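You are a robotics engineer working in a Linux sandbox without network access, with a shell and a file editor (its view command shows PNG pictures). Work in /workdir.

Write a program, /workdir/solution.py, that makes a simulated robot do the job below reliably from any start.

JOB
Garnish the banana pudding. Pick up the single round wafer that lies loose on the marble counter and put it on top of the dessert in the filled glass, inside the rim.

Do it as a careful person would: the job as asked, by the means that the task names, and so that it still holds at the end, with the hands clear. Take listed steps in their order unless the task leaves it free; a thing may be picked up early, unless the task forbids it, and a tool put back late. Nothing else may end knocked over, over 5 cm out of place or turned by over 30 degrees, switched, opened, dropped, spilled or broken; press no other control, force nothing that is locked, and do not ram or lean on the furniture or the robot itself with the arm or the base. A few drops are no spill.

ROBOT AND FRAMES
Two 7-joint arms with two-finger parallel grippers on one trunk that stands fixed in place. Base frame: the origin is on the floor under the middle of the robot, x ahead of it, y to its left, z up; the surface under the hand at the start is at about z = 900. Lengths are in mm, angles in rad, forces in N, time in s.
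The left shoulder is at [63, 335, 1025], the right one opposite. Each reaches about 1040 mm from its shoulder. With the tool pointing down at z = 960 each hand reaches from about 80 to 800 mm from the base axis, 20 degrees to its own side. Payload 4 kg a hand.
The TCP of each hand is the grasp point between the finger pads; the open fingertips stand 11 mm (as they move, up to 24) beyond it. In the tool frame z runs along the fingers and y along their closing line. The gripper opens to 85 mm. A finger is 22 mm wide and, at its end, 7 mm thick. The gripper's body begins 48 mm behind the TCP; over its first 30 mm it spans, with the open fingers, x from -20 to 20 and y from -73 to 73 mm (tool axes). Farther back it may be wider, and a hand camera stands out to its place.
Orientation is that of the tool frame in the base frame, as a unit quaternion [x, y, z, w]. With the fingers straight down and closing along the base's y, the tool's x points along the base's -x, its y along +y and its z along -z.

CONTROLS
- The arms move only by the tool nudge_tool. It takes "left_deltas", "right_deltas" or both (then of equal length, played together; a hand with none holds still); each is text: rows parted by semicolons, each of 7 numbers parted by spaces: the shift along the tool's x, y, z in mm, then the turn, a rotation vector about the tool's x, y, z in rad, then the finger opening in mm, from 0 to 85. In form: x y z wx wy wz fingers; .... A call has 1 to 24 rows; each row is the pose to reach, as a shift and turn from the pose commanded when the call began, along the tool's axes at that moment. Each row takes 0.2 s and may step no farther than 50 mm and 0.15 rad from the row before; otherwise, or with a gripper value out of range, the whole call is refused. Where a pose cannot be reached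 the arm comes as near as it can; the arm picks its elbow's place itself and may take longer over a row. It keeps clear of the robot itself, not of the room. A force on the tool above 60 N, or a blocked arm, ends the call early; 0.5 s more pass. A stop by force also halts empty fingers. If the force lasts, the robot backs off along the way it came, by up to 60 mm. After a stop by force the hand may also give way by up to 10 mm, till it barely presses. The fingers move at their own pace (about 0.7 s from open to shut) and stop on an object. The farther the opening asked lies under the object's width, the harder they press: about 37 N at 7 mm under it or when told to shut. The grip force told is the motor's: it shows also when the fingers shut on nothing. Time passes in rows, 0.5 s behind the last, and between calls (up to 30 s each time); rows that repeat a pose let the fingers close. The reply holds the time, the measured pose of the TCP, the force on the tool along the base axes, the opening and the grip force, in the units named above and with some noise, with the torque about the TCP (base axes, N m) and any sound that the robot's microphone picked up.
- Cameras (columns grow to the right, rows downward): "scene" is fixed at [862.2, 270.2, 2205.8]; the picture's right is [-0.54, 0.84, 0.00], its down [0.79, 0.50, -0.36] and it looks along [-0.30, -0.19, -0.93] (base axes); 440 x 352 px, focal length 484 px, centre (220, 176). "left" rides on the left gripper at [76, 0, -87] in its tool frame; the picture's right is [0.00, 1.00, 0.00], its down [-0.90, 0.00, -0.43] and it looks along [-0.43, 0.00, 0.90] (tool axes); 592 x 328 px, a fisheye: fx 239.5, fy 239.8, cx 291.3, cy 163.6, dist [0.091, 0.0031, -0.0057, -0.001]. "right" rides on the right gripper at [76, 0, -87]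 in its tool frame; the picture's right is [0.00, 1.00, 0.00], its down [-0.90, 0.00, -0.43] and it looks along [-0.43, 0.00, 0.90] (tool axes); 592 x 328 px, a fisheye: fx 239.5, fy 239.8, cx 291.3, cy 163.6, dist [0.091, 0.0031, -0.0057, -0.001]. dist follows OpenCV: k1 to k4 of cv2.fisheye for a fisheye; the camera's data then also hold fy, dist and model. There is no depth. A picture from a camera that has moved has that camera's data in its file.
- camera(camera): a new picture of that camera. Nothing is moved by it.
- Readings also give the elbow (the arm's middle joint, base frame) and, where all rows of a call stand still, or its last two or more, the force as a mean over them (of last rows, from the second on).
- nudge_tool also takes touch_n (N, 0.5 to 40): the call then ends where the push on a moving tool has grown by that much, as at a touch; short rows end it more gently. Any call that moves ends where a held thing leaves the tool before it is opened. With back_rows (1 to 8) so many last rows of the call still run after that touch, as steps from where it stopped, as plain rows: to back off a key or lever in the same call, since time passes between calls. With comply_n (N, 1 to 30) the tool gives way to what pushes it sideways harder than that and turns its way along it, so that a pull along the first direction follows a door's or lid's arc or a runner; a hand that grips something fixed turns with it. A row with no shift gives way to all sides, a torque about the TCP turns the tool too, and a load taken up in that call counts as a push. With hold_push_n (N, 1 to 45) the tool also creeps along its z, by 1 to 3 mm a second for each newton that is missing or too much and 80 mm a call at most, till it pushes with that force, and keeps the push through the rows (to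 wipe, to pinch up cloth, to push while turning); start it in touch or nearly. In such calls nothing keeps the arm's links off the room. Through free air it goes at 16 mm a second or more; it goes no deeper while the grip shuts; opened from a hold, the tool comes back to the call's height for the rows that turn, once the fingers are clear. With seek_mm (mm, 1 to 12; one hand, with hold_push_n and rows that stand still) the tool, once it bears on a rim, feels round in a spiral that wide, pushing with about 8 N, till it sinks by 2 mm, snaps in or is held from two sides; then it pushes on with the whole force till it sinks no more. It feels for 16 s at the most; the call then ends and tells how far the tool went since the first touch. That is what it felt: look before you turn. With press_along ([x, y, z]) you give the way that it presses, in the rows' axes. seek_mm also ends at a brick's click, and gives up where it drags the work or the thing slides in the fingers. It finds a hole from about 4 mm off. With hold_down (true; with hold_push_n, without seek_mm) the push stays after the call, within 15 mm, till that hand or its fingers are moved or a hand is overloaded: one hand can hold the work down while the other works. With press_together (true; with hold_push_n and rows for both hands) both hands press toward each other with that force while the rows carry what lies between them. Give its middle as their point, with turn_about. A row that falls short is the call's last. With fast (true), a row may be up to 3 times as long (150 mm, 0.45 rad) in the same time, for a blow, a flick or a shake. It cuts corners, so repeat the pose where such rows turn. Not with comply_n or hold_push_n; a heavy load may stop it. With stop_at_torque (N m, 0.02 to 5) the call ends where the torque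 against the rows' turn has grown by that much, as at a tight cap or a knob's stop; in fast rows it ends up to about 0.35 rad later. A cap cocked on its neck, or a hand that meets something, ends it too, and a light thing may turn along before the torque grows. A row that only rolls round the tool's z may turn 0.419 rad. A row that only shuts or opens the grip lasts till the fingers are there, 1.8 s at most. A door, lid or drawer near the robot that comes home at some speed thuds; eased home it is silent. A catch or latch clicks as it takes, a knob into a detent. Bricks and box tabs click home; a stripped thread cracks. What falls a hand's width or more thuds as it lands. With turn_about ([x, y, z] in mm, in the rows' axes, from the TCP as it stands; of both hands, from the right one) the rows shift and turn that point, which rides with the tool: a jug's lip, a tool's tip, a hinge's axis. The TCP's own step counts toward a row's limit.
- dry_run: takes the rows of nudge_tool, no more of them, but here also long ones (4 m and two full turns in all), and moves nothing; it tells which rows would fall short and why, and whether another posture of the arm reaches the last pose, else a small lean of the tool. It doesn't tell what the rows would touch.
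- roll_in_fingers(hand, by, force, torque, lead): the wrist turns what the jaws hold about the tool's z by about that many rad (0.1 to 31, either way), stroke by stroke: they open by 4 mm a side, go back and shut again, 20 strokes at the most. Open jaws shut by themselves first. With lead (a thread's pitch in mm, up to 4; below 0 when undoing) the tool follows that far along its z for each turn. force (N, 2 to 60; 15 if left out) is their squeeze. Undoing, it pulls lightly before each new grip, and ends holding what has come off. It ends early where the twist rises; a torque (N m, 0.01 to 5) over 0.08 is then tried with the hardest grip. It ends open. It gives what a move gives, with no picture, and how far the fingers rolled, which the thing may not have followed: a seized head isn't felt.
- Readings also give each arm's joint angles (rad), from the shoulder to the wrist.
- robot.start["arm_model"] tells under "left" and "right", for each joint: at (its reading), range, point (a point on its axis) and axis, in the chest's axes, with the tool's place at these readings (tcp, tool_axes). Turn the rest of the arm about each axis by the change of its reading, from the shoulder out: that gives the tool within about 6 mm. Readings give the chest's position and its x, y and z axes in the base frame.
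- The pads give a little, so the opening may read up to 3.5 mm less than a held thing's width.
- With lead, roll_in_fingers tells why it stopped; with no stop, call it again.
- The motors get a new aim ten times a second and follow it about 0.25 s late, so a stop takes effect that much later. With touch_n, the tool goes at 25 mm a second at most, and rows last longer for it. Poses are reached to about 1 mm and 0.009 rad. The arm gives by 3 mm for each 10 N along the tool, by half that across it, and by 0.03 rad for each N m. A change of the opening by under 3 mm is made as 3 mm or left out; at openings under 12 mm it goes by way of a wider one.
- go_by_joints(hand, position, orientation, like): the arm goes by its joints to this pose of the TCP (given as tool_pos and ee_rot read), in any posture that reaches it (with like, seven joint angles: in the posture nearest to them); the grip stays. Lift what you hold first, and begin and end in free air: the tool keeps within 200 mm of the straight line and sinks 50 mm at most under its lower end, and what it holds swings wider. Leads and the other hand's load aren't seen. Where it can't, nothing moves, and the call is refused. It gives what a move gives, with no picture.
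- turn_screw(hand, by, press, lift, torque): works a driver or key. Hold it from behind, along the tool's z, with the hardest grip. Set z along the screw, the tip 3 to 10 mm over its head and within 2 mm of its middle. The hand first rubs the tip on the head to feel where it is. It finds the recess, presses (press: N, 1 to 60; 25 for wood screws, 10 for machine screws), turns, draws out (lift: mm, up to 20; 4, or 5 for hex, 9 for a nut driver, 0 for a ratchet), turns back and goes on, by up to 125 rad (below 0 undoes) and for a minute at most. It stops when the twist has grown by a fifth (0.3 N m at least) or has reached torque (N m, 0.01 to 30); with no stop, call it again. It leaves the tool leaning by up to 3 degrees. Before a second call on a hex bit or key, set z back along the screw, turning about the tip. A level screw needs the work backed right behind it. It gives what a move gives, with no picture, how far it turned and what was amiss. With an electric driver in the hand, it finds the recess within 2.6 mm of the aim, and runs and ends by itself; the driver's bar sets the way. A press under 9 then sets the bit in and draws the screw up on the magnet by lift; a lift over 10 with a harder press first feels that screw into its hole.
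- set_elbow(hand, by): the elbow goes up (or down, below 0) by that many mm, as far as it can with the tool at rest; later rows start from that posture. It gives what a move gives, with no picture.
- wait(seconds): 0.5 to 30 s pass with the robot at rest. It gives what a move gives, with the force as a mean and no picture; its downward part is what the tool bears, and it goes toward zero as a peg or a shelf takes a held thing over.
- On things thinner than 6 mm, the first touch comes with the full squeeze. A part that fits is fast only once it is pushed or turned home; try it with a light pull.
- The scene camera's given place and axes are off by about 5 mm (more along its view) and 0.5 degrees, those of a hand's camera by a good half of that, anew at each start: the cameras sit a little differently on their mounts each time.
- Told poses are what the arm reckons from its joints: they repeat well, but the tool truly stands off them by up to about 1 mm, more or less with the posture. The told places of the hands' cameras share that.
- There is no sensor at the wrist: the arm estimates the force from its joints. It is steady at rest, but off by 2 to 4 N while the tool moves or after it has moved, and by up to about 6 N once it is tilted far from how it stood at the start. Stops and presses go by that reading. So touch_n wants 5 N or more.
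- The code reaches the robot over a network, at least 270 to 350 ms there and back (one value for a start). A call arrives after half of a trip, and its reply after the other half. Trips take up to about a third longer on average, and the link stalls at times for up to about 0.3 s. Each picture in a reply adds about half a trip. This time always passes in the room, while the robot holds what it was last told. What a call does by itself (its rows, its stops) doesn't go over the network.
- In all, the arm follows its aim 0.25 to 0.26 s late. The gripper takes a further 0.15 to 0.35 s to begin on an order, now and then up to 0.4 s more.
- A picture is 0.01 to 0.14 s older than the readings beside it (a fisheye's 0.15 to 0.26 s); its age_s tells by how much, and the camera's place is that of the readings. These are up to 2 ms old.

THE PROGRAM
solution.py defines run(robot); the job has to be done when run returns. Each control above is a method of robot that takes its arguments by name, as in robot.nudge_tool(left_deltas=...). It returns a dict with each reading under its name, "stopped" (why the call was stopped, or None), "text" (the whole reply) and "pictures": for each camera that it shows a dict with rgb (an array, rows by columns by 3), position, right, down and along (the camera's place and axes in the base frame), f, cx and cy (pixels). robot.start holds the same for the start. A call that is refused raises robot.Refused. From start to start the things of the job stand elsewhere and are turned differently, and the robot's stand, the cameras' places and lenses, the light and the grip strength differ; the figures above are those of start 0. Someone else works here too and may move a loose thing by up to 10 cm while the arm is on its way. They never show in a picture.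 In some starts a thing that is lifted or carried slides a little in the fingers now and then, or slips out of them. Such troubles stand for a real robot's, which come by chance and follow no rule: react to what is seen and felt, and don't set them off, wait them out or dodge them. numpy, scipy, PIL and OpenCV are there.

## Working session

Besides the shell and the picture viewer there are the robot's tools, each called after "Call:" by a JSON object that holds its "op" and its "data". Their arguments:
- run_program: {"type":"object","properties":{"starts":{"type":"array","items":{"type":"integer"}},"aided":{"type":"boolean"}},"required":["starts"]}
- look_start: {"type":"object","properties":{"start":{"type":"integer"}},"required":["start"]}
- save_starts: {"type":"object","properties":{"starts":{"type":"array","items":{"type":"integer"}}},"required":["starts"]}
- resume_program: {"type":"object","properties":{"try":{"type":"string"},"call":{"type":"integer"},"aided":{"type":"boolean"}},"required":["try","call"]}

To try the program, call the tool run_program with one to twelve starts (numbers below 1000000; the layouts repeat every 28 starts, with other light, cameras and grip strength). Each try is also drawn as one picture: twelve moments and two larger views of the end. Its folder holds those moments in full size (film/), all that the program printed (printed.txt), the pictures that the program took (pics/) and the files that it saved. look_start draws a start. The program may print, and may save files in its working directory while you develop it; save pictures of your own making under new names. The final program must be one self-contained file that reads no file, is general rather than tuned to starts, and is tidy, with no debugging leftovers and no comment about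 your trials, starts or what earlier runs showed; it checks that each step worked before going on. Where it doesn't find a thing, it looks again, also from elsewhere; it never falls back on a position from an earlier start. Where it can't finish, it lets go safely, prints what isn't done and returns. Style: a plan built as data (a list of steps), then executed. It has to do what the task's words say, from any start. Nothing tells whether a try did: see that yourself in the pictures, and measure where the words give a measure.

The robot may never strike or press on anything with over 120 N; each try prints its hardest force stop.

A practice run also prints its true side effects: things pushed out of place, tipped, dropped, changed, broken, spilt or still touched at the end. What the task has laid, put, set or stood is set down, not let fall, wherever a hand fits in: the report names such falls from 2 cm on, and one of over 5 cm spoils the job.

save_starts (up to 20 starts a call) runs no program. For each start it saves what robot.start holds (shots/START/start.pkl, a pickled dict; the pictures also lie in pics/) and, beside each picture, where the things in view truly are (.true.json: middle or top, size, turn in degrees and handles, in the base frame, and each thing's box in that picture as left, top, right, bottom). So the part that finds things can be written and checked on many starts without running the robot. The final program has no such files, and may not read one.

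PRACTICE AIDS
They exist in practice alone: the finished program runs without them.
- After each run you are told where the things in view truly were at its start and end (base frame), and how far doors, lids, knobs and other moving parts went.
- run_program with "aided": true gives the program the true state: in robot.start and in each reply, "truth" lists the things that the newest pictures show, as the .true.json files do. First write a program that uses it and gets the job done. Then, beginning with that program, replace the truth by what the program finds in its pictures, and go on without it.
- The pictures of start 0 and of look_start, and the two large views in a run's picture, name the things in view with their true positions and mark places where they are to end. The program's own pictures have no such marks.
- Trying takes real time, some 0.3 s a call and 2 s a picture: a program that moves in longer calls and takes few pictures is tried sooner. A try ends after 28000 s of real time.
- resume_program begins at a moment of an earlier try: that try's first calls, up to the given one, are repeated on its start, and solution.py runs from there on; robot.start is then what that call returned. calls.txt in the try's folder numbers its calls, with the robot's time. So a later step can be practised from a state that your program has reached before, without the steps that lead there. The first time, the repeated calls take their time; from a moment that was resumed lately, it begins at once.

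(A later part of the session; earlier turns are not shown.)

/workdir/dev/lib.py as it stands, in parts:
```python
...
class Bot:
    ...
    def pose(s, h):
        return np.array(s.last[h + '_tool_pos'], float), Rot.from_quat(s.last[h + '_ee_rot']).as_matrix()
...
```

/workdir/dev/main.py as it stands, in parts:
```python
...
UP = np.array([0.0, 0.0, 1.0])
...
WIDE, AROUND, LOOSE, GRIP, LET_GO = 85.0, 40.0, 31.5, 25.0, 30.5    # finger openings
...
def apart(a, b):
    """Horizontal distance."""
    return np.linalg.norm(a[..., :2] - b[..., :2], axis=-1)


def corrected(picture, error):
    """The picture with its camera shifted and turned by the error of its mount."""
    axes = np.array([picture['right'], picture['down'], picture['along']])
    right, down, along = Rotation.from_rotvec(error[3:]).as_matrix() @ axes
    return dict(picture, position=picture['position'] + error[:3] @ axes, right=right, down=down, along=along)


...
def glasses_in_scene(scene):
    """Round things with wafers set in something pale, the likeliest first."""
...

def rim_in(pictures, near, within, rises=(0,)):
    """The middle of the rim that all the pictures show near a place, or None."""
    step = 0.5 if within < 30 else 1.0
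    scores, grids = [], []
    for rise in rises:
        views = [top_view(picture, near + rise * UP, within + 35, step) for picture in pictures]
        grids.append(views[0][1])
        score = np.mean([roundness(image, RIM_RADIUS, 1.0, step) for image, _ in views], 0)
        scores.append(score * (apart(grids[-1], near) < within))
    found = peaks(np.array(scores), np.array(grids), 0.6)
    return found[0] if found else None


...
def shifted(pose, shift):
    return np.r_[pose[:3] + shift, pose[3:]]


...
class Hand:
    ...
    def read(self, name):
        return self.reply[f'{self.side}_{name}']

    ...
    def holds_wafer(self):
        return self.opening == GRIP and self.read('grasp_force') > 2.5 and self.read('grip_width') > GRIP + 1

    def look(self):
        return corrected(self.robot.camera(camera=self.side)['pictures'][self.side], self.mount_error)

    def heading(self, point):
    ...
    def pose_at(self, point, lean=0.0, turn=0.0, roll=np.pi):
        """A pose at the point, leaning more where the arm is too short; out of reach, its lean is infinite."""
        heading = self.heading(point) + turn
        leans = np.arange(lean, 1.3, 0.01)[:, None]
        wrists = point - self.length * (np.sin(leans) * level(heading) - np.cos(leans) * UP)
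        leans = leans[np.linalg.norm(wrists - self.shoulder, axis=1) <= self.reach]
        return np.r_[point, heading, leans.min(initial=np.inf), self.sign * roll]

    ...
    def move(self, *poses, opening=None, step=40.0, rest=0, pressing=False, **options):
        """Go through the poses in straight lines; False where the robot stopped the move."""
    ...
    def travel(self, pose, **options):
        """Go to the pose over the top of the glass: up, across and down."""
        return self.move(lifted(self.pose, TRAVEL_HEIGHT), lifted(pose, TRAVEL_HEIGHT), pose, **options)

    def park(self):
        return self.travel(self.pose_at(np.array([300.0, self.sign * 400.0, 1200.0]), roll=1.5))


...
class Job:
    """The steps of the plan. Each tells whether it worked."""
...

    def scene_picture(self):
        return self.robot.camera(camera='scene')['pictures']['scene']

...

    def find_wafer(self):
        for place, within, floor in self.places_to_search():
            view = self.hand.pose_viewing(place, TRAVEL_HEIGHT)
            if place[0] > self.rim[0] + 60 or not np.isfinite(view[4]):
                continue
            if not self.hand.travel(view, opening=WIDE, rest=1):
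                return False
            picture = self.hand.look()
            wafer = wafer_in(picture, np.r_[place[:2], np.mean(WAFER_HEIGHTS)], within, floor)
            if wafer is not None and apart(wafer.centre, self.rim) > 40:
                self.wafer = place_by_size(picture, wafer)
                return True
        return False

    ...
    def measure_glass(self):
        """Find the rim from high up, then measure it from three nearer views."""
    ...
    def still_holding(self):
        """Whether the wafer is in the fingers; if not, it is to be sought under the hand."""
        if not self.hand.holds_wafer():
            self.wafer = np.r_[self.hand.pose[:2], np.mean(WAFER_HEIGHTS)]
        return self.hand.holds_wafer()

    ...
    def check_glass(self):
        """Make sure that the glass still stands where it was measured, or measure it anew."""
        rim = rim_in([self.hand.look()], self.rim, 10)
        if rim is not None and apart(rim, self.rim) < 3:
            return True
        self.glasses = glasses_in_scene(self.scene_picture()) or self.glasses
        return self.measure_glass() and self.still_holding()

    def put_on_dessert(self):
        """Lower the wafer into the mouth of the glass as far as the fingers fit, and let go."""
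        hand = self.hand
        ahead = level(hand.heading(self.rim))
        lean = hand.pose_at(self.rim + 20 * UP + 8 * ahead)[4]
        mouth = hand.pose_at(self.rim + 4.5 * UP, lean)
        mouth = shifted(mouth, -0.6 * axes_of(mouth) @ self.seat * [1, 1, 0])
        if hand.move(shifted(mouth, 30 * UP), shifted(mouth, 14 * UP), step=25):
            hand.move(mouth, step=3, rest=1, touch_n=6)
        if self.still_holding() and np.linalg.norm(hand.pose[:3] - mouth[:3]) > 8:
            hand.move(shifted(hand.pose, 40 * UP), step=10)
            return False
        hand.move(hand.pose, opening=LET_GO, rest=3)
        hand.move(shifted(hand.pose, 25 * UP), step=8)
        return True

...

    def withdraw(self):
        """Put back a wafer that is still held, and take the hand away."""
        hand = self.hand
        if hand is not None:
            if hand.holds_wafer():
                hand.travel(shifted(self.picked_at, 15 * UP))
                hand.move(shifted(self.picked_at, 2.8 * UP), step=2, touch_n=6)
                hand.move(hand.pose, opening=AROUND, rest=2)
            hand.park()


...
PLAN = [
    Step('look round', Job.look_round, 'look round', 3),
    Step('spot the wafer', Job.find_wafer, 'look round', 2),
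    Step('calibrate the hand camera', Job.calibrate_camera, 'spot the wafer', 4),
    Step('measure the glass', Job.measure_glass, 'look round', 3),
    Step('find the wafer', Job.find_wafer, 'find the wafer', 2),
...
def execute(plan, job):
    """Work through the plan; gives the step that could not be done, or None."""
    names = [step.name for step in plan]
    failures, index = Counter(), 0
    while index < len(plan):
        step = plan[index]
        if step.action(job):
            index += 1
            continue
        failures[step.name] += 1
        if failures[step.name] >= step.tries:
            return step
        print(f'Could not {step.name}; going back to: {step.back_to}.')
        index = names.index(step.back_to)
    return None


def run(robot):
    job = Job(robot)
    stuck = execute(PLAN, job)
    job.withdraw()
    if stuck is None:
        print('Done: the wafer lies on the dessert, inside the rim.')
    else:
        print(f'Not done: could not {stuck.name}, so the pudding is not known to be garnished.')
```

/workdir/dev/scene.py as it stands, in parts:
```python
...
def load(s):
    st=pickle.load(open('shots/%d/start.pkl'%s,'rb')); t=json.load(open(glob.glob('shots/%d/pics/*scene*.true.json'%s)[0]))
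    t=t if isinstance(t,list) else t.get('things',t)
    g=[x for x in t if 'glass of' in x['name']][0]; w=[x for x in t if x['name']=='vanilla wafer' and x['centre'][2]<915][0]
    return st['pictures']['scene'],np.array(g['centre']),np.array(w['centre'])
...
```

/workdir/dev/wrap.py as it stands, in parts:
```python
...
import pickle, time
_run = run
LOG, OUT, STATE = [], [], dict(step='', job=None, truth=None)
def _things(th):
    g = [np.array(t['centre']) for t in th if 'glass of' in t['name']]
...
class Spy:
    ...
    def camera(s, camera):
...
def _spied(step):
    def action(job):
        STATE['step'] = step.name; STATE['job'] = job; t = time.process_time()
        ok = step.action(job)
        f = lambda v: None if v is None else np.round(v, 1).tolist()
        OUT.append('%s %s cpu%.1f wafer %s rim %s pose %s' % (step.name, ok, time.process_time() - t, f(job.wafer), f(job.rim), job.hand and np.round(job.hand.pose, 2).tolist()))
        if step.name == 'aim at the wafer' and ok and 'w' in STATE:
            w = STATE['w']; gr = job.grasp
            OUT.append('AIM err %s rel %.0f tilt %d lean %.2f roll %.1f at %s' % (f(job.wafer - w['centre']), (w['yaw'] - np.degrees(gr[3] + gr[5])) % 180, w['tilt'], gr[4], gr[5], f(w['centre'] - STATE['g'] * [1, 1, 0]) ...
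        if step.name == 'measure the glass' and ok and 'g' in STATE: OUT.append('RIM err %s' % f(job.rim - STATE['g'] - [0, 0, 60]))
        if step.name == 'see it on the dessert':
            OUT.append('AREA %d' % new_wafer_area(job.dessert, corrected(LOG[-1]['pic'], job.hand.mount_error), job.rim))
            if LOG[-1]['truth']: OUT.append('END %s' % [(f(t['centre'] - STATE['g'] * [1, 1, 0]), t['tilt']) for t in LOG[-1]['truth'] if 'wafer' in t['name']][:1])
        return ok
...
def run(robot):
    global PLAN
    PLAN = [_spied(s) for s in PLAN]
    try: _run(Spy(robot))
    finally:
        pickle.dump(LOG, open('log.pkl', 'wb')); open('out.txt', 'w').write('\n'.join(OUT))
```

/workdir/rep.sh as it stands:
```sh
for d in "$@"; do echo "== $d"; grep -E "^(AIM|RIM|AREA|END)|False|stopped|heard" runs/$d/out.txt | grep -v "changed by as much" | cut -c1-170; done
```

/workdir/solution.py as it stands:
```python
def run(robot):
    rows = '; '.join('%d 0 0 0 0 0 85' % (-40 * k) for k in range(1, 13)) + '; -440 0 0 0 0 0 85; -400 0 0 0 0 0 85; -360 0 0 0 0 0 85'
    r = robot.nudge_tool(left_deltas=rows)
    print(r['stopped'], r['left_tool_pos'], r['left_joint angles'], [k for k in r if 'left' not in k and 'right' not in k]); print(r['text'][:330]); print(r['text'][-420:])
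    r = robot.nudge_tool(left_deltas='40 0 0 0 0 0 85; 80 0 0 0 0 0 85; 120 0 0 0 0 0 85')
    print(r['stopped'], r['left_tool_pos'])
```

View /workdir/v/e11.png

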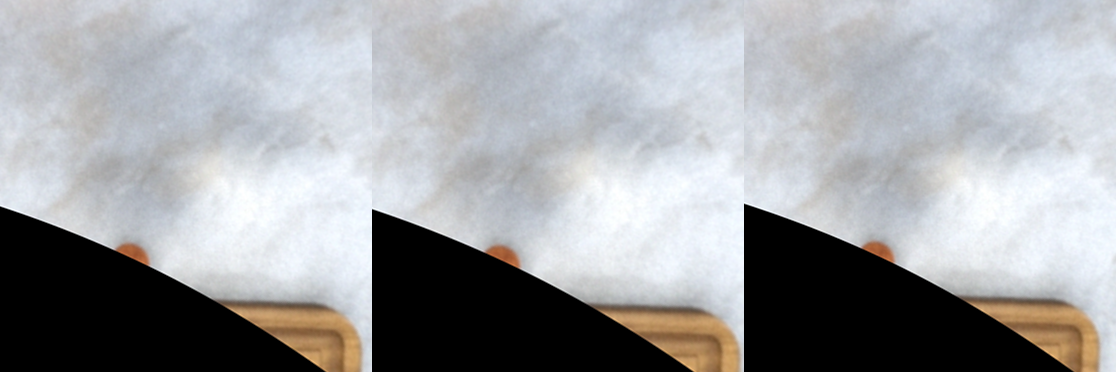

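```bash
cd /workdir && python - <<'EOF'
import json,glob
t=json.load(open(glob.glob('shots/0/pics/*scene*.true.json')[0]))
for x in (t if isinstance(t,list) else t.get('things',t)): print(x)
import numpy as np
for s in range(28):
    t=json.load(open(glob.glob('shots/%d/pics/*scene*.true.json'%s)[0]))
    t=t if isinstance(t,list) else t['things']
    g=[x['centre'] for x in t if 'glass of' in x['name']]
    w=[x['centre'] for x in t if x['name']=='vanilla wafer' and x['centre'][2]<960]
    print(s,g,w)
EOF
```

```text
{'name': 'vanilla wafer', 'centre': [432.0, 143.0, 904.0], 'size': [29.0, 28.0, 8.0], 'yaw': -116.0, 'tilt': 0, 'foot_top_z': [900.0, 908.0], 'box': [258, 190, 268, 199]}
{'name': 'glass of banana pudding', 'centre': [765.0, 23.0, 980.0], 'size': [89.0, 89.0, 120.0], 'yaw': -92.0, 'tilt': 0, 'foot_top_z': [920.0, 1040.0], 'box': [142, 249, 177, 285]}
{'name': 'banana slice', 'centre': [685.0, -148.0, 937.0], 'size': [27.0, 28.0, 7.0], 'yaw': 74.0, 'tilt': 13, 'foot_top_z': [930.0, 945.0], 'box': [121, 206, 131, 216]}
{'name': 'banana slice', 'centre': [697.0, -119.0, 934.0], 'size': [28.0, 27.0, 9.0], 'yaw': -38.0, 'tilt': 14, 'foot_top_z': [925.0, 944.0], 'box': [127, 215, 138, 225]}
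{'name': 'vanilla wafer', 'centre': [743.0, 9.0, 1007.0], 'size': [29.0, 28.0, 8.0], 'yaw': -62.0, 'tilt': 118, 'foot_top_z': [990.0, 1023.0], 'box': [152, 251, 164, 256]}
0 [[765.0, 23.0, 980.0]] [[432.0, 143.0, 904.0]]
1 [[865.0, -77.0, 980.0]] [[426.0, -108.0, 904.0]]
2 [[815.0, -27.0, 980.0]] [[539.0, 106.0, 904.0]]
3 [[865.0, -77.0, 980.0]] [[486.0, -97.0, 904.0]]
4 [[815.0, -77.0, 980.0]] [[528.0, -75.0, 904.0]]
5 [[865.0, -77.0, 980.0]] [[570.0, 11.0, 904.0]]
6 [[865.0, -27.0, 980.0]] [[497.0, 230.0, 904.0]]
7 [[815.0, 23.0, 980.0]] [[522.0, 87.0, 904.0]]
8 [[765.0, -77.0, 980.0]] [[390.0, 238.0, 904.0]]
9 [[765.0, -77.0, 980.0]] [[510.0, 178.0, 904.0]]
10 [[815.0, -77.0, 980.0]] [[528.0, -162.0, 904.0]]
11 [[865.0, 23.0, 980.0]] [[397.0, 223.0, 904.0]]
12 [[765.0, -77.0, 980.0]] [[476.0, 186.0, 904.0]]
13 [[815.0, -27.0, 980.0]] [[572.0, 105.0, 904.0]]
14 [[865.0, 23.0, 980.0]] [[499.0, 34.0, 904.0]]
15 [[815.0, -77.0, 980.0]] [[473.0, -82.0, 904.0]]
16 [[815.0, -77.0, 980.0]] [[388.0, -228.0, 904.0]]
17 [[815.0, -77.0, 980.0]] [[511.0, 137.0, 904.0]]
18 [[865.0, -77.0, 980.0]] [[563.0, -198.0, 904.0]]
19 [[765.0, 23.0, 980.0]] [[402.0, -78.0, 904.0]]
20 [[815.0, -27.0, 980.0]] [[439.0, 204.0, 904.0]]
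21 [[815.0, 23.0, 980.0]] [[381.0, 84.0, 904.0]]
22 [[865.0, 23.0, 980.0]] [[483.0, -18.0, 904.0]]
23 [[815.0, -77.0, 980.0]] [[345.0, 56.0, 904.0]]
24 [[815.0, -77.0, 980.0]] [[352.0, -135.0, 904.0]]
25 [[815.0, -77.0, 980.0]] [[498.0, -99.0, 904.0]]
26 [[815.0, 23.0, 980.0]] [[371.0, 192.0, 904.0]]
27 [[815.0, 23.0, 980.0]] [[539.0, 87.0, 904.0]]
```

View /workdir/start0/pics/000_scene.png

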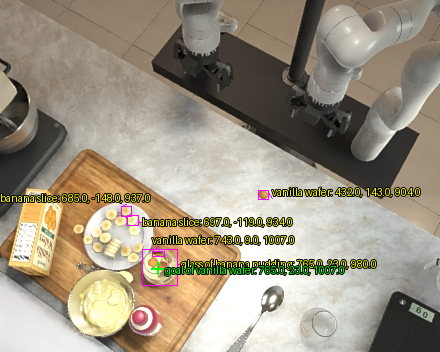

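```bash
cd /workdir && python - <<'EOF'
import glob,re,json,os
for d in sorted(glob.glob('runs/*')):
    f=d+'/out.txt'
    if not os.path.exists(f): continue
    s=int(d.split('start')[1])
    t=json.load(open(glob.glob('shots/%d/pics/*scene*.true.json'%s)[0]))
    t=t if isinstance(t,list) else t['things']
    w0=[x['centre'] for x in t if x['name']=='vanilla wafer' and x['centre'][2]<960]
    seen=[]
    for l in open(f):
        if l.startswith('pick the wafer'): break
        m=re.search(r' w \((\[.*?\])',l)
        if m and m.group(1) not in seen: seen.append(m.group(1))
    print(d,w0,seen)
EOF
ls runs/017_start11; head -30 runs/017_start11/calls.txt | cut -c1-150
```

```text
runs/011_start11 [[397.0, 223.0, 904.0]] []
runs/011_start6 [[497.0, 230.0, 904.0]] []
runs/012_start11 [[397.0, 223.0, 904.0]] []
runs/013_start6 [[497.0, 230.0, 904.0]] []
runs/014_start0 [[432.0, 143.0, 904.0]] []
runs/014_start3 [[486.0, -97.0, 904.0]] []
runs/014_start6 [[497.0, 230.0, 904.0]] []
runs/015_start1 [[426.0, -108.0, 904.0]] []
runs/015_start11 [[397.0, 223.0, 904.0]] []
runs/015_start13 [[572.0, 105.0, 904.0]] []
runs/015_start16 [[388.0, -228.0, 904.0]] []
runs/015_start23 [[345.0, 56.0, 904.0]] []
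runs/015_start6 [[497.0, 230.0, 904.0]] []
runs/016_start0 [[432.0, 143.0, 904.0]] ['[432.0, 143.0, 904.0]']
runs/016_start10 [[528.0, -162.0, 904.0]] ['[528.0, -162.0, 904.0]']
runs/016_start13 [[572.0, 105.0, 904.0]] ['[572.0, 105.0, 904.0]']
runs/016_start24 [[352.0, -135.0, 904.0]] ['[352.0, -135.0, 904.0]']
runs/016_start4 [[528.0, -75.0, 904.0]] ['[528.0, -75.0, 904.0]']
runs/016_start8 [[390.0, 238.0, 904.0]] ['[390.0, 238.0, 904.0]']
runs/017_start11 [[397.0, 223.0, 904.0]] ['[397.0, 223.0, 904.0]']
runs/017_start12 [[476.0, 186.0, 904.0]] ['[476.0, 186.0, 904.0]']
runs/017_start14 [[499.0, 34.0, 904.0]] ['[499.0, 34.0, 904.0]']
runs/017_start16 [[388.0, -228.0, 904.0]] ['[388.0, -228.0, 904.0]']
runs/017_start18 [[563.0, -198.0, 904.0]] ['[563.0, -198.0, 904.0]']
runs/017_start2 [[539.0, 106.0, 904.0]] ['[539.0, 106.0, 904.0]']
runs/017_start3 [[486.0, -97.0, 904.0]] ['[486.0, -97.0, 904.0]']
runs/017_start5 [[570.0, 11.0, 904.0]] ['[570.0, 11.0, 904.0]']
runs/017_start7 [[522.0, 87.0, 904.0]] ['[522.0, 87.0, 904.0]']
runs/017_start9 [[510.0, 178.0, 904.0]] ['[510.0, 178.0, 904.0]']
calls.txt
film
film.png
log.pkl
out.txt
pics
printed.txt
solution.py
1 3.9 s nudge_tool
2 8.0 s nudge_tool
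3 8.3 s camera
4 11.8 s nudge_tool
5 12.1 s camera
6 14.2 s nudge_tool
7 14.5 s camera
8 17.5 s nudge_tool
9 17.8 s camera
10 20.9 s nudge_tool
11 21.3 s camera
12 24.3 s nudge_tool
13 24.6 s camera
14 33.2 s nudge_tool
15 33.6 s camera
16 38.6 s nudge_tool
17 38.9 s camera
18 40.8 s nudge_tool
19 41.1 s camera
20 43.1 s nudge_tool
21 43.5 s camera
22 45.3 s nudge_tool
23 45.6 s camera
24 50.6 s nudge_tool
25 50.9 s camera
26 53.6 s nudge_tool
27 53.9 s camera
28 56.0 s nudge_tool
29 56.3 s camera
30 61.6 s nudge_tool
```

```bash
cd /workdir && grep -h -B2 "held thing" runs/01[4-7]*/out.txt 2>/dev/null | cut -c1-140 | grep -v "^--" | head -60; grep -l "held thing" runs/*/printed.txt | head -30
```

```text
  go [432.38, 142.74, 896.5, -0.48, 0.0, 1.44] err [-0.9  0.6  3. ] w 31.5 0.5 Fz 8.0 q4 1.799 t 28.5  []
  go [432.38, 142.74, 896.5, -0.48, 0.0, 1.44] err [ 0.  -0.1  5.9] w 24.0 5.6 Fz 12.0 q4 1.798 t 30.1  []
  go [432.0, 143.0, 908.0, -0.48, 0.0, 1.44] err [-0.1  0.6 -0.4] w 21.6 0.1 Fz -1.0 q4 1.785 t 31.7 stopped in row 4 (left hand): the held 
  go [432.2, 142.9, 896.5, -0.48, 0.0, 1.3] err [-0.3  0.7  2.7] w 32.1 1.2 Fz 7.8 q4 1.798 t 42.8  []
  go [432.2, 142.9, 896.5, -0.48, 0.0, 1.3] err [ 0.3 -0.1  4.6] w 26.4 4.5 Fz 9.8 q4 1.796 t 45.1  []
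  go [432.0, 143.0, 908.0, -0.48, 0.0, 1.3] err [-0.4  0.  -0.6] w 15.3 0.1 Fz -0.7 q4 1.782 t 46.6 stopped in row 4 (left hand): the held t
  go [432.25, 141.35, 896.6, -0.48, 0.0, 3.54] err [ 0.3 -0.   2.9] w 31.2 0.3 Fz 6.1 q4 1.803 t 134.9  []
  go [432.25, 141.35, 896.6, -0.48, 0.0, 3.54] err [1.1 0.3 4.5] w 26.4 12.9 Fz 10.4 q4 1.803 t 137.7  []
  go [432.0, 142.0, 908.0, -0.48, 0.0, 3.54] err [-0.9  0.  -0.6] w 34.8 0.1 Fz -0.7 q4 1.792 t 139.2 stopped in row 4 (left hand): the held
  go [432.34, 141.98, 896.6, -0.48, 0.0, 2.87] err [ 0.6 -0.6  2.9] w 31.2 0.1 Fz 6.8 q4 1.796 t 198.1  []
  go [432.34, 141.98, 896.6, -0.48, 0.0, 2.87] err [ 0.7 -1.2  4.5] w 26.4 13.3 Fz 9.9 q4 1.796 t 200.5  []
  go [432.0, 142.0, 908.0, -0.48, 0.0, 2.87] err [ 0.4 -0.4 -0.5] w 34.8 0.0 Fz -0.4 q4 1.777 t 202.2 stopped in row 4 (left hand): the held
  go [427.96, 139.92, 896.4, -0.49, 0.0, 2.62] err [1.  0.2 3.2] w 30.0 0.4 Fz 6.9 q4 1.803 t 229.1  []
  go [427.96, 139.92, 896.4, -0.49, 0.0, 2.62] err [ 1.  -1.7  5. ] w 25.2 2.7 Fz 9.2 q4 1.803 t 231.2  []
  go [428.0, 140.0, 908.0, -0.49, 0.0, 2.62] err [-0.2 -0.1 -0.1] w 24.0 0.1 Fz 0.6 q4 1.794 t 232.7 stopped in row 4 (left hand): the held 
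  go [432.0, 144.0, 894.0, -0.48, 0.0, 2.06] err [0.1 0.  4.7] w 38.4 0.2 Fz 2.3 q4 1.796 t 281.2 stopped in row 8 (left hand): the force on
  go [432.1, 144.07, 896.4, -0.48, 0.0, 2.06] err [ 0.4 -0.8  3. ] w 32.1 0.3 Fz 6.4 q4 1.794 t 283.3  []
  go [432.1, 144.07, 896.4, -0.48, 0.0, 2.06] err [ 4.1 -1.2  6.8] w 25.5 0.2 Fz 0.3 q4 1.792 t 285.9 stopped in row 4 (left hand): the held
  go [435.04, 144.33, 896.6, -0.47, 0.0, 1.9] err [ 0.4 -0.2  2.9] w 31.5 0.0 Fz 7.0 q4 1.784 t 298.4  []
  go [435.04, 144.33, 896.6, -0.47, 0.0, 1.9] err [ 1.7 -0.6  3.2] w 26.4 1.4 Fz 4.1 q4 1.778 t 300.5  []
  go [435.0, 144.0, 908.0, -0.47, 0.0, 1.9] err [ 1.5 -0.3 -8.1] w 25.5 1.2 Fz 1.2 q4 1.778 t 301.7 stopped in row 1 (left hand): the held t
  go [431.0, 142.0, 894.0, -0.48, 0.0, 1.72] err [-0.1 -0.1  4.6] w 38.4 0.0 Fz 3.1 q4 1.792 t 315.3 stopped in row 8 (left hand): the force
  go [430.9, 141.9, 888.8, -0.48, 0.0, 1.72] err [ 0.2 -0.2 10.8] w 30.3 6.8 Fz 21.3 q4 1.792 t 316.9  []
  go [430.9, 141.9, 888.8, -0.48, 0.0, 1.72] err [-0.2 -0.2 11.3] w 25.5 5.4 Fz 1.0 q4 1.791 t 318.6 stopped in row 1 (left hand): the held 
  go [431.78, 143.74, 889.2, -0.48, 0.0, 1.54] err [-0.7  0.3 10.3] w 30.3 6.1 Fz 21.5 q4 1.792 t 335.0  []
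  go [431.78, 143.74, 889.2, -0.48, 0.0, 1.54] err [ 1.7 -1.  10.4] w 26.1 2.9 Fz 20.4 q4 1.785 t 337.5  []
  go [432.0, 144.0, 908.0, -0.48, 0.0, 1.54] err [-0.1  0.   0.1] w 34.8 0.0 Fz -1.2 q4 1.78 t 339.6 stopped in row 7 (left hand): the held 
  go [431.92, 144.76, 889.0, -0.47, 0.0, 1.33] err [ 0.6 -0.4 10.6] w 30.0 3.5 Fz 21.3 q4 1.789 t 351.3  []
  go [431.92, 144.76, 889.0, -0.47, 0.0, 1.33] err [ 1.2 -0.7 10.9] w 26.4 6.9 Fz 21.6 q4 1.785 t 353.4  []
  go [432.0, 145.0, 908.0, -0.47, 0.0, 1.33] err [ 0.1  0.4 -4. ] w 24.0 0.0 Fz -1.1 q4 1.777 t 355.3 stopped in row 6 (left hand): the held
  go [432.0, 146.0, 894.0, -0.47, 0.0, 1.08] err [ 0.1 -0.5  4.8] w 38.4 0.1 Fz 2.3 q4 1.791 t 364.4 stopped in row 8 (left hand): the force
  go [432.05, 145.49, 889.0, -0.47, 0.0, 1.08] err [ 0.2  0.4 10.5] w 30.9 7.3 Fz 22.4 q4 1.791 t 366.1  []
  go [432.05, 145.49, 889.0, -0.47, 0.0, 1.08] err [ 3.5 -3.6 13.5] w 24.0 2.6 Fz 2.4 q4 1.794 t 367.8 stopped in row 3 (left hand): the hel
  go [434.0, 146.0, 905.0, -0.47, 0.0, 0.92] err [ 0.2  0.3 -0.4] w 38.1 0.0 Fz 1.2 q4 1.775 t 376.7  []
  go [434.0, 146.0, 894.0, -0.47, 0.0, 0.92] err [-0.6  0.1  4.8] w 38.1 0.0 Fz 1.8 q4 1.785 t 379.1 stopped in row 8 (left hand): the force
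  go [433.35, 146.09, 889.0, -0.47, 0.0, 0.92] err [ 0.8 -1.  10.9] w 28.8 0.2 Fz 3.7 q4 1.789 t 381.0 stopped in row 4 (left hand): the hel
  go [434.41, 145.05, 899.9, -0.47, 0.0, 0.92] err [ 0.2 -0.2  0.5] w 26.7 5.7 Fz 1.3 q4 1.772 t 382.6  []
  go [434.0, 146.0, 908.0, -0.47, 0.0, 0.92] err [ 0.4 -0.2 -2.7] w 24.9 0.1 Fz -1.6 q4 1.765 t 383.8 stopped in row 3 (left hand): the held
  go [430.75, 142.8, 889.1, -0.48, 0.0, 0.51] err [ 0.5 -0.7 10.4] w 31.2 5.4 Fz 21.7 q4 1.784 t 413.7  []
  go [430.75, 142.8, 889.1, -0.48, 0.0, 0.51] err [ 0.6 -0.9 10.7] w 27.9 12.4 Fz 22.2 q4 1.785 t 415.3  []
  go [431.0, 143.0, 908.0, -0.48, 0.0, 0.51] err [0.1 0.1 0. ] w 24.0 0.1 Fz -1.7 q4 1.773 t 417.6 stopped in row 7 (left hand): the held th
  go [430.0, 143.0, 905.0, -0.48, 0.0, 3.52] err [-0.2  0.4 -0.6] w 38.1 0.0 Fz 0.0 q4 1.796 t 429.4  []
  go [430.0, 143.0, 894.0, -0.48, 0.0, 3.52] err [-0.1  0.1  5. ] w 38.1 0.1 Fz 2.1 q4 1.805 t 431.5 stopped in row 6 (left hand): the force
  go [429.91, 143.2, 889.2, -0.48, 0.0, 3.52] err [ 0.5 -0.2 10.7] w 28.8 0.2 Fz 0.6 q4 1.805 t 433.6 stopped in row 4 (left hand): the held
  go [431.0, 142.0, 905.0, -0.48, 0.0, 3.36] err [ 0.1 -0.5 -0.7] w 37.5 0.0 Fz 0.1 q4 1.789 t 443.8  []
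  go [431.0, 142.0, 894.0, -0.48, 0.0, 3.36] err [ 0.4 -0.2  4.8] w 37.5 0.1 Fz 0.7 q4 1.798 t 446.0 stopped in row 7 (left hand): the force
  go [431.35, 141.81, 889.0, -0.48, 0.0, 3.36] err [ 0.7 -1.1 10.7] w 28.5 0.5 Fz 1.6 q4 1.798 t 448.0 stopped in row 4 (left hand): the hel
  go [431.0, 143.0, 905.0, -0.48, 0.0, 2.99] err [-0.7  0.3 -0.2] w 37.5 0.1 Fz 1.3 q4 1.792 t 477.6  []
  go [431.0, 143.0, 894.0, -0.48, 0.0, 2.99] err [-0.4  0.4  5. ] w 37.5 0.0 Fz 2.0 q4 1.801 t 480.1 stopped in row 8 (left hand): the force
  go [430.65, 143.39, 889.2, -0.48, 0.0, 2.99] err [ 0.5  0.3 10.6] w 29.7 0.0 Fz 0.1 q4 1.799 t 481.9 stopped in row 4 (left hand): the hel
  go [431.13, 143.64, 899.8, -0.48, 0.0, 2.99] err [ 0.8 -1.5  1.9] w 26.4 2.8 Fz 3.8 q4 1.792 t 483.5  []
  go [431.0, 143.0, 908.0, -0.48, 0.0, 2.99] err [ 0.6 -0.6 -1.6] w 24.9 0.0 Fz -1.6 q4 1.784 t 484.7 stopped in row 3 (left hand): the held
  go [431.1, 142.4, 889.1, -0.48, 0.0, 2.86] err [ 1.   0.1 10.3] w 31.2 7.9 Fz 23.0 q4 1.794 t 496.6  []
  go [431.1, 142.4, 889.1, -0.48, 0.0, 2.86] err [ 1.1 -0.2 10.8] w 26.7 6.4 Fz 22.0 q4 1.796 t 498.8  []
  go [431.0, 142.0, 908.0, -0.48, 0.0, 2.86] err [-0.4 -0.6 -3.8] w 24.3 0.1 Fz -0.9 q4 1.782 t 500.6 stopped in row 6 (left hand): the held
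  go [430.88, 141.66, 888.9, -0.48, 0.0, 2.73] err [ 0.1 -0.8 10.7] w 30.3 6.0 Fz 22.4 q4 1.792 t 511.2  []
  go [430.88, 141.66, 888.9, -0.48, 0.0, 2.73] err [ 0.4 -1.3 11.2] w 25.2 29.0 Fz 21.1 q4 1.791 t 513.8  []
  go [431.0, 142.0, 908.0, -0.48, 0.0, 2.73] err [-0.6  0.  -8. ] w 25.5 0.9 Fz 0.0 q4 1.794 t 515.4 stopped in row 5 (left hand): the held 
  go [430.12, 142.14, 889.2, -0.48, 0.0, 2.65] err [-0.6 -1.1 10.3] w 30.3 4.9 Fz 22.4 q4 1.798 t 526.7  []
  go [430.12, 142.14, 889.2, -0.48, 0.0, 2.65] err [ 0.9 -0.4 10.9] w 24.9 7.4 Fz 22.3 q4 1.794 t 529.5  []
runs/007_start0/printed.txt
runs/010_start1/printed.txt
runs/010_start11/printed.txt
runs/010_start6/printed.txt
```

```bash
cd /workdir && for f in runs/01[67]*/out.txt; do grep -H -A4 "held thing" $f | grep -E "held thing|pic" | sed -e 's/runs\///; s/\/out.txt//' | cut -c1-125; done
```

```text
016_start10:  go t64.3 [544.2, -145.2, 964.6] w24.4 g0.0 Fz0 q4 1.45 q7 -0.07 stopped in row 3 (right hand): the held thing l
016_start10-  pic 14 right g [815. -77. 980.] w ([533.0, -161.0, 904.0], 37.0, 0)
017_start11:  go t71.9 [466.3, 180.8, 965.3] w23.8 g0.1 Fz-1 q4 1.71 q7 -0.46 stopped in row 4 (left hand): the held thing le
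017_start11-  pic 14 left g [865.  23. 980.] w ([432.0, 222.0, 904.0], -2.0, 0)
017_start11:  go t98.2 [615.9, 66.2, 970.7] w24.4 g0.0 Fz-2 q4 1.24 q7 -0.51 stopped in row 10 (left hand): the held thing le
017_start11-  pic 17 left g [865.  23. 980.] w ([674.0, 24.0, 904.0], 44.0, 180)
017_start12:  go t70.1 [501.7, 106.1, 966.8] w25.0 g0.0 Fz1 q4 0.95 q7 -0.95 stopped in row 5 (right hand): the held thing le
017_start12-  pic 14 right g [765. -77. 980.] w ([563.0, 95.0, 904.0], -146.0, 0)
017_start14:  go t68.6 [607.5, 30.4, 969.6] w24.5 g0.1 Fz0 q4 1.16 q7 0.31 stopped in row 10 (left hand): the held thing left
017_start14-  pic 14 left g [865.  23. 980.] w ([559.0, -29.0, 904.0], 104.0, 180)
017_start16:  go t68.8 [569.6, -104.6, 971.2] w23.5 g0.0 Fz-2 q4 1.48 q7 -0.48 stopped in row 16 (right hand): the held thing
017_start16-  pic 14 right g [815. -77. 980.] w ([521.0, -144.0, 904.0], -8.0, 180)
017_start16:  go t99.8 [804.4, -81.8, 1078.7] w34.8 g0.2 Fz-1 q4 0.44 q7 -0.04 stopped in row 6 (right hand): the held thing 
```

```bash
cd /workdir && python - <<'EOF'
s = open('dev/main.py').read()
def rep(a, b, n=1):
    global s
    assert s.count(a) == n, (a, s.count(a))
    s = s.replace(a, b)
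rep('''        return corrected(self.robot.camera(camera=self.side)['pictures'][self.side], self.mount_error)
''', '''        self.reply = self.robot.camera(camera=self.side)
        return corrected(self.reply['pictures'][self.side], self.mount_error)
''')
rep('''def rim_in(pictures, near, within, rises=(0,)):''', '''def rim_in(pictures, near, within, rises=(0,), floor=0.6):''')
rep('''np.array(grids), 0.6)''', '''np.array(grids), floor)''')
rep('''    def find_wafer(self):
        for place''', '''    def find_wafer(self):
        self.put_back()
        for place''')
rep('''        if rim is not None and apart(rim, self.rim) < 3:
            return True
        self.glasses = glasses_in_scene(self.scene_picture()) or self.glasses
        return self.measure_glass() and self.still_holding()
''', '''        if not self.still_holding():
            return False
        if rim is not None and apart(rim, self.rim) < 3:
            return True
        self.glasses = glasses_in_scene(self.scene_picture()) or self.glasses
        return self.measure_glass() and self.still_holding()
''')
rep('''            hand.move(mouth, step=3, rest=1, touch_n=6)
        if self.still_holding() and np.linalg.norm(hand.pose[:3] - mouth[:3]) > 8:
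''', '''            hand.move(mouth, step=3, rest=1, touch_n=6)
        over_glass = rim_in([hand.look()], self.rim, 6, floor=0.2) is not None
        if self.still_holding() and not (over_glass and np.linalg.norm(hand.pose[:3] - mouth[:3]) < 8):
''')
rep('''    def withdraw(self):
        """Put back a wafer that is still held, and take the hand away."""
        hand = self.hand
        if hand is not None:
            if hand.holds_wafer():
                hand.travel(shifted(self.picked_at, 15 * UP))
                hand.move(shifted(self.picked_at, 2.8 * UP), step=2, touch_n=6)
                hand.move(hand.pose, opening=AROUND, rest=2)
            hand.park()
''', '''    def put_back(self):
        """Set a wafer that is still held down where it was taken."""
        hand = self.hand
        if hand.holds_wafer():
            hand.travel(shifted(self.picked_at, 15 * UP))
            hand.move(shifted(self.picked_at, 2.8 * UP), step=2, touch_n=6)
            hand.move(hand.pose, opening=AROUND, rest=2)
            self.wafer = self.picked_at[:3]

    def withdraw(self):
        """Leave the hand empty and out of the way."""
        if self.hand is not None:
            self.put_back()
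            self.hand.park()
''')
rep('''        if step.action(job):
            index += 1
''', '''        if job.attempt(step.action):
            index += 1
''')
rep('''    job.withdraw()
''', '''    job.attempt(Job.withdraw)
''')
rep('''    def scene_picture(self):
''', '''    def attempt(self, action):
        try:
            return action(self)
        except self.robot.Refused as refusal:
            print(f'The robot refused a call: {refusal}')
            return False

    def scene_picture(self):
''')
open('dev/main.py', 'w').write(s)

w = open('dev/wrap.py').read()
w = w.replace('''        ok = step.action(job)
''', '''        if step.name == 'carry it to the glass' and DROPS:
            x, y, z = DROPS.pop(0); h = job.hand
            h.travel(h.pose_at(np.r_[job.rim[:2] + [x, y], z], lean=0.5)); h.move(h.pose, opening=34.0, rest=3); job.still_holding(); ok = False
            OUT.append('DROP at %s' % [x, y, z])
        else: ok = step.action(job)
''')
w = w.replace("_run = run\n", "_run = run\nDROPS = []\n")
w = w.replace("    PLAN = [_spied(s) for s in PLAN]\n", "    if 'make_drops' in globals():\n        DROPS[:] = make_drops(robot); PLAN = [s._replace(tries=s.tries + 3 * len(DROPS)) if s.name != 'find the wafer' else s for s in PLAN]\n    PLAN = [_spied(s) for s in PLAN]\n")
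open('dev/wrap.py', 'w').write(w)
open('dev/drops.py', 'w').write('''
def make_drops(robot):
    rng = np.random.default_rng(int(abs(sum(robot.start['left_tool_pos'])) * 10) + int(robot.start['pictures']['scene']['rgb'].sum()))
    xs = rng.uniform(-185, -35, 5)
    return [[round(x), round(rng.uniform(-20, 20)), round(min(1078, 950 + (x + 235) * 1.1))] for x in xs]
''')
EOF
sed -i 's/(AIM|RIM|AREA|END)/(AIM|RIM|AREA|END|DROP)/' rep.sh
cat dev/main.py dev/wrap.py dev/drops.py > solution.py && python -c "import ast;ast.parse(open('solution.py').read())"
```

```text
(no output)
```

Call:
{"op": "run_program", "data": {"starts": [11,15,19,20], "aided": true}}

```text
start 11: the program ran to its end; ended at 662 s after 314 calls; force stops 0; side effects: none; picture: runs/019_start11/film.png
truly, at the start (base frame, mm): vanilla wafer middle [397.0, 223.0, 904.0], turned -6.0 degrees; glass of banana pudding middle [865.0, 23.0, 980.0], turned -92.0 degrees
truly, at the end (base frame, mm): vanilla wafer middle [672.0, -136.0, 904.0], turned -14.0 degrees; glass of banana pudding middle [865.0, 23.0, 980.0], turned -92.0 degrees; measuring jug middle [475.0, 690.0, 972.0], turned -80.0 degrees
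truly, parts that move: kitchen scale tare button slides from 0 (shut) to 2 (open) mm: -0 at the start, -0 to -0 on the way, -0 at the end; top utensil unit drawer slides from 0 (shut) to 475 (open) mm: 0 at the start, 0 to 0 on the way, 0 at the end; left dish cupboard door turns from 0 (shut) to 108 (open) degrees: 0 at the start, 0 to 0 on the way, 0 at the end
Could not carry it to the glass; going back to: find the wafer.
Could not pick the wafer up; going back to: aim at the wafer.
Could not pick the wafer up; going back to: aim at the wafer.
Could not pick the wafer up; going back to: aim at the wafer.
Could not pick the wafer up; going back to: aim at the wafer.
Could not pick the wafer up; going back to: aim at the wafer.
Could not pick the wafer up; going back to: aim at the wafer.
Could not pick the wafer up; going back to: aim at the wafer.
Could not pick the wafer up; going back to: aim at the wafer.
Could not pick the wafer up; going back to: aim at the wafer.
Could not pick the wafer up; going back to: aim at the wafer.
Could not pick the wafer up; going back to: aim at the wafer.
Could not pick the wafer up; going back to: aim at the wafer.
Could not pick the wafer up; going back to: aim at the wafer.
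Could not pick the wafer up; going back to: aim at the wafer.
Could not pick the wafer up; going back to: aim at the wafer.
Could not pick the wafer up; going back to: aim at the wafer.
Could not pick the wafer up; going back to: aim at the wafer.
Could not pick the wafer up; going back to: aim at the wafer.
Could not pick the wafer up; going back to: aim at the wafer.
Could not pick the wafer up; going back to: aim at the wafer.
Could not pick the wafer up; going back to: aim at the wafer.
Could not pick the wafer up; going back to: aim at the wafer.
Could not pick the wafer up; going back to: aim at the wafer.
Could not pick the wafer up; going back to: aim at the wafer.
Could not pick the wafer up; going back to: aim at the wafer.
Could not pick the wafer up; going back to: aim at the wafer.
Not done: could not pick the wafer up, so the pudding is not known to be garnished.

start 15: the program ran to its end; ended at 188 s after 98 calls; force stops 0; side effects: none; picture: runs/019_start15/film.png
truly, at the start (base frame, mm): vanilla wafer middle [473.0, -82.0, 904.0], turned 60.0 degrees; glass of banana pudding middle [815.0, -77.0, 980.0], turned -92.0 degrees
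truly, at the end (base frame, mm): vanilla wafer middle [700.0, -209.0, 933.0], turned -18.0 degrees; glass of banana pudding middle [815.0, -77.0, 980.0], turned -92.0 degrees; measuring jug middle [425.0, 590.0, 972.0], turned -80.0 degrees; kitchen scale tare button middle [548.0, 499.0, 919.0], slid to -0.0 (shut 0.0, open 2.0)
truly, parts that move: kitchen scale tare button slides from 0 (shut) to 2 (open) mm: -0 at the start, -0 to -0 on the way, -0 at the end
Could not carry it to the glass; going back to: find the wafer.
Could not carry it to the glass; going back to: find the wafer.
Could not find the wafer; going back to: find the wafer.
Not done: could not find the wafer, so the pudding is not known to be garnished.

start 19: the program ran to its end; ended at 635 s after 311 calls; force stops 1, the hardest at 60 N; side effects: banana slice was pushed out of place; banana slice was pushed out of place; banana slice was pushed out of place; banana slice was pushed out of place; banana slice was pushed out of place; picture: runs/019_start19/film.png
truly, at the start (base frame, mm): vanilla wafer middle [402.0, -78.0, 904.0], turned -125.0 degrees; glass of banana pudding middle [765.0, 23.0, 980.0], turned -92.0 degrees; banana slice middle [685.0, -148.0, 937.0], turned 74.0 degrees
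truly, at the end (base frame, mm): vanilla wafer middle [676.0, -70.0, 924.0], turned -72.0 degrees; glass of banana pudding middle [765.0, 23.0, 980.0], turned -92.0 degrees; measuring jug middle [375.0, 690.0, 972.0], turned -80.0 degrees; stand mixer beater middle [670.0, -560.0, 1031.0], turned to 0.0 degrees (shut 0.0, open 180.0)
truly, parts that move: kitchen scale tare button slides from 0 (shut) to 2 (open) mm: -0 at the start, -0 to -0 on the way, -0 at the end; stand mixer beater turns from 0 (shut) to 180 (open) degrees: 0 at the start, 0 to 0 on the way, 0 at the end
Could not carry it to the glass; going back to: find the wafer.
Could not pick the wafer up; going back to: aim at the wafer.
Could not pick the wafer up; going back to: aim at the wafer.
Could not pick the wafer up; going back to: aim at the wafer.
Could not pick the wafer up; going back to: aim at the wafer.
Could not pick the wafer up; going back to: aim at the wafer.
Could not pick the wafer up; going back to: aim at the wafer.
Could not pick the wafer up; going back to: aim at the wafer.
Could not pick the wafer up; going back to: aim at the wafer.
Could not pick the wafer up; going back to: aim at the wafer.
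Could not pick the wafer up; going back to: aim at the wafer.
Could not pick the wafer up; going back to: aim at the wafer.
Could not pick the wafer up; going back to: aim at the wafer.
Could not pick the wafer up; going back to: aim at the wafer.
Could not pick the wafer up; going back to: aim at the wafer.
Could not pick the wafer up; going back to: aim at the wafer.
Could not pick the wafer up; going back to: aim at the wafer.
Could not pick the wafer up; going back to: aim at the wafer.
Could not pick the wafer up; going back to: aim at the wafer.
Could not pick the wafer up; going back to: aim at the wafer.
Could not pick the wafer up; going back to: aim at the wafer.
Could not pick the wafer up; going back to: aim at the wafer.
Could not pick the wafer up; going back to: aim at the wafer.
Could not pick the wafer up; going back to: aim at the wafer.
Could not pick the wafer up; going back to: aim at the wafer.
Could not pick the wafer up; going back to: aim at the wafer.
Could not pick the wafer up; going back to: aim at the wafer.
Not done: could not pick the wafer up, so the pudding is not known to be garnished.

start 20: the program ran to its end; ended at 412 s after 208 calls; force stops 0; side effects: none; picture: runs/019_start20/film.png
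truly, at the start (base frame, mm): vanilla wafer middle [439.0, 204.0, 904.0], turned 168.0 degrees; glass of banana pudding middle [815.0, -27.0, 980.0], turned -92.0 degrees
truly, at the end (base frame, mm): vanilla wafer middle [766.0, -3.0, 924.0], turned 95.0 degrees; glass of banana pudding middle [815.0, -27.0, 980.0], turned -92.0 degrees; measuring jug middle [425.0, 640.0, 972.0], turned -80.0 degrees; kitchen scale tare button middle [548.0, 549.0, 919.0], slid to -0.0 (shut 0.0, open 2.0)
truly, parts that move: kitchen scale tare button slides from 0 (shut) to 2 (open) mm: -0 at the start, -0 to -0 on the way, -0 at the end; top utensil unit drawer slides from 0 (shut) to 475 (open) mm: 0 at the start, 0 to 0 on the way, 0 at the end; second utensil unit drawer slides from 0 (shut) to 475 (open) mm: 0 at the start, 0 to 0 on the way, 0 at the end
Could not carry it to the glass; going back to: find the wafer.
Could not aim at the wafer; going back to: find the wafer.
Could not aim at the wafer; going back to: find the wafer.
Could not aim at the wafer; going back to: find the wafer.
Could not aim at the wafer; going back to: find the wafer.
Could not aim at the wafer; going back to: find the wafer.
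Could not aim at the wafer; going back to: find the wafer.
Could not aim at the wafer; going back to: find the wafer.
Could not aim at the wafer; going back to: find the wafer.
Could not aim at the wafer; going back to: find the wafer.
Could not aim at the wafer; going back to: find the wafer.
Could not aim at the wafer; going back to: find the wafer.
Could not aim at the wafer; going back to: find the wafer.
Could not aim at the wafer; going back to: find the wafer.
Could not aim at the wafer; going back to: find the wafer.
Could not aim at the wafer; going back to: find the wafer.
Could not aim at the wafer; going back to: find the wafer.
Could not aim at the wafer; going back to: find the wafer.
Could not aim at the wafer; going back to: find the wafer.
Could not aim at the wafer; going back to: find the wafer.
Could not aim at the wafer; going back to: find the wafer.
Not done: could not aim at the wafer, so the pudding is not known to be garnished.
```

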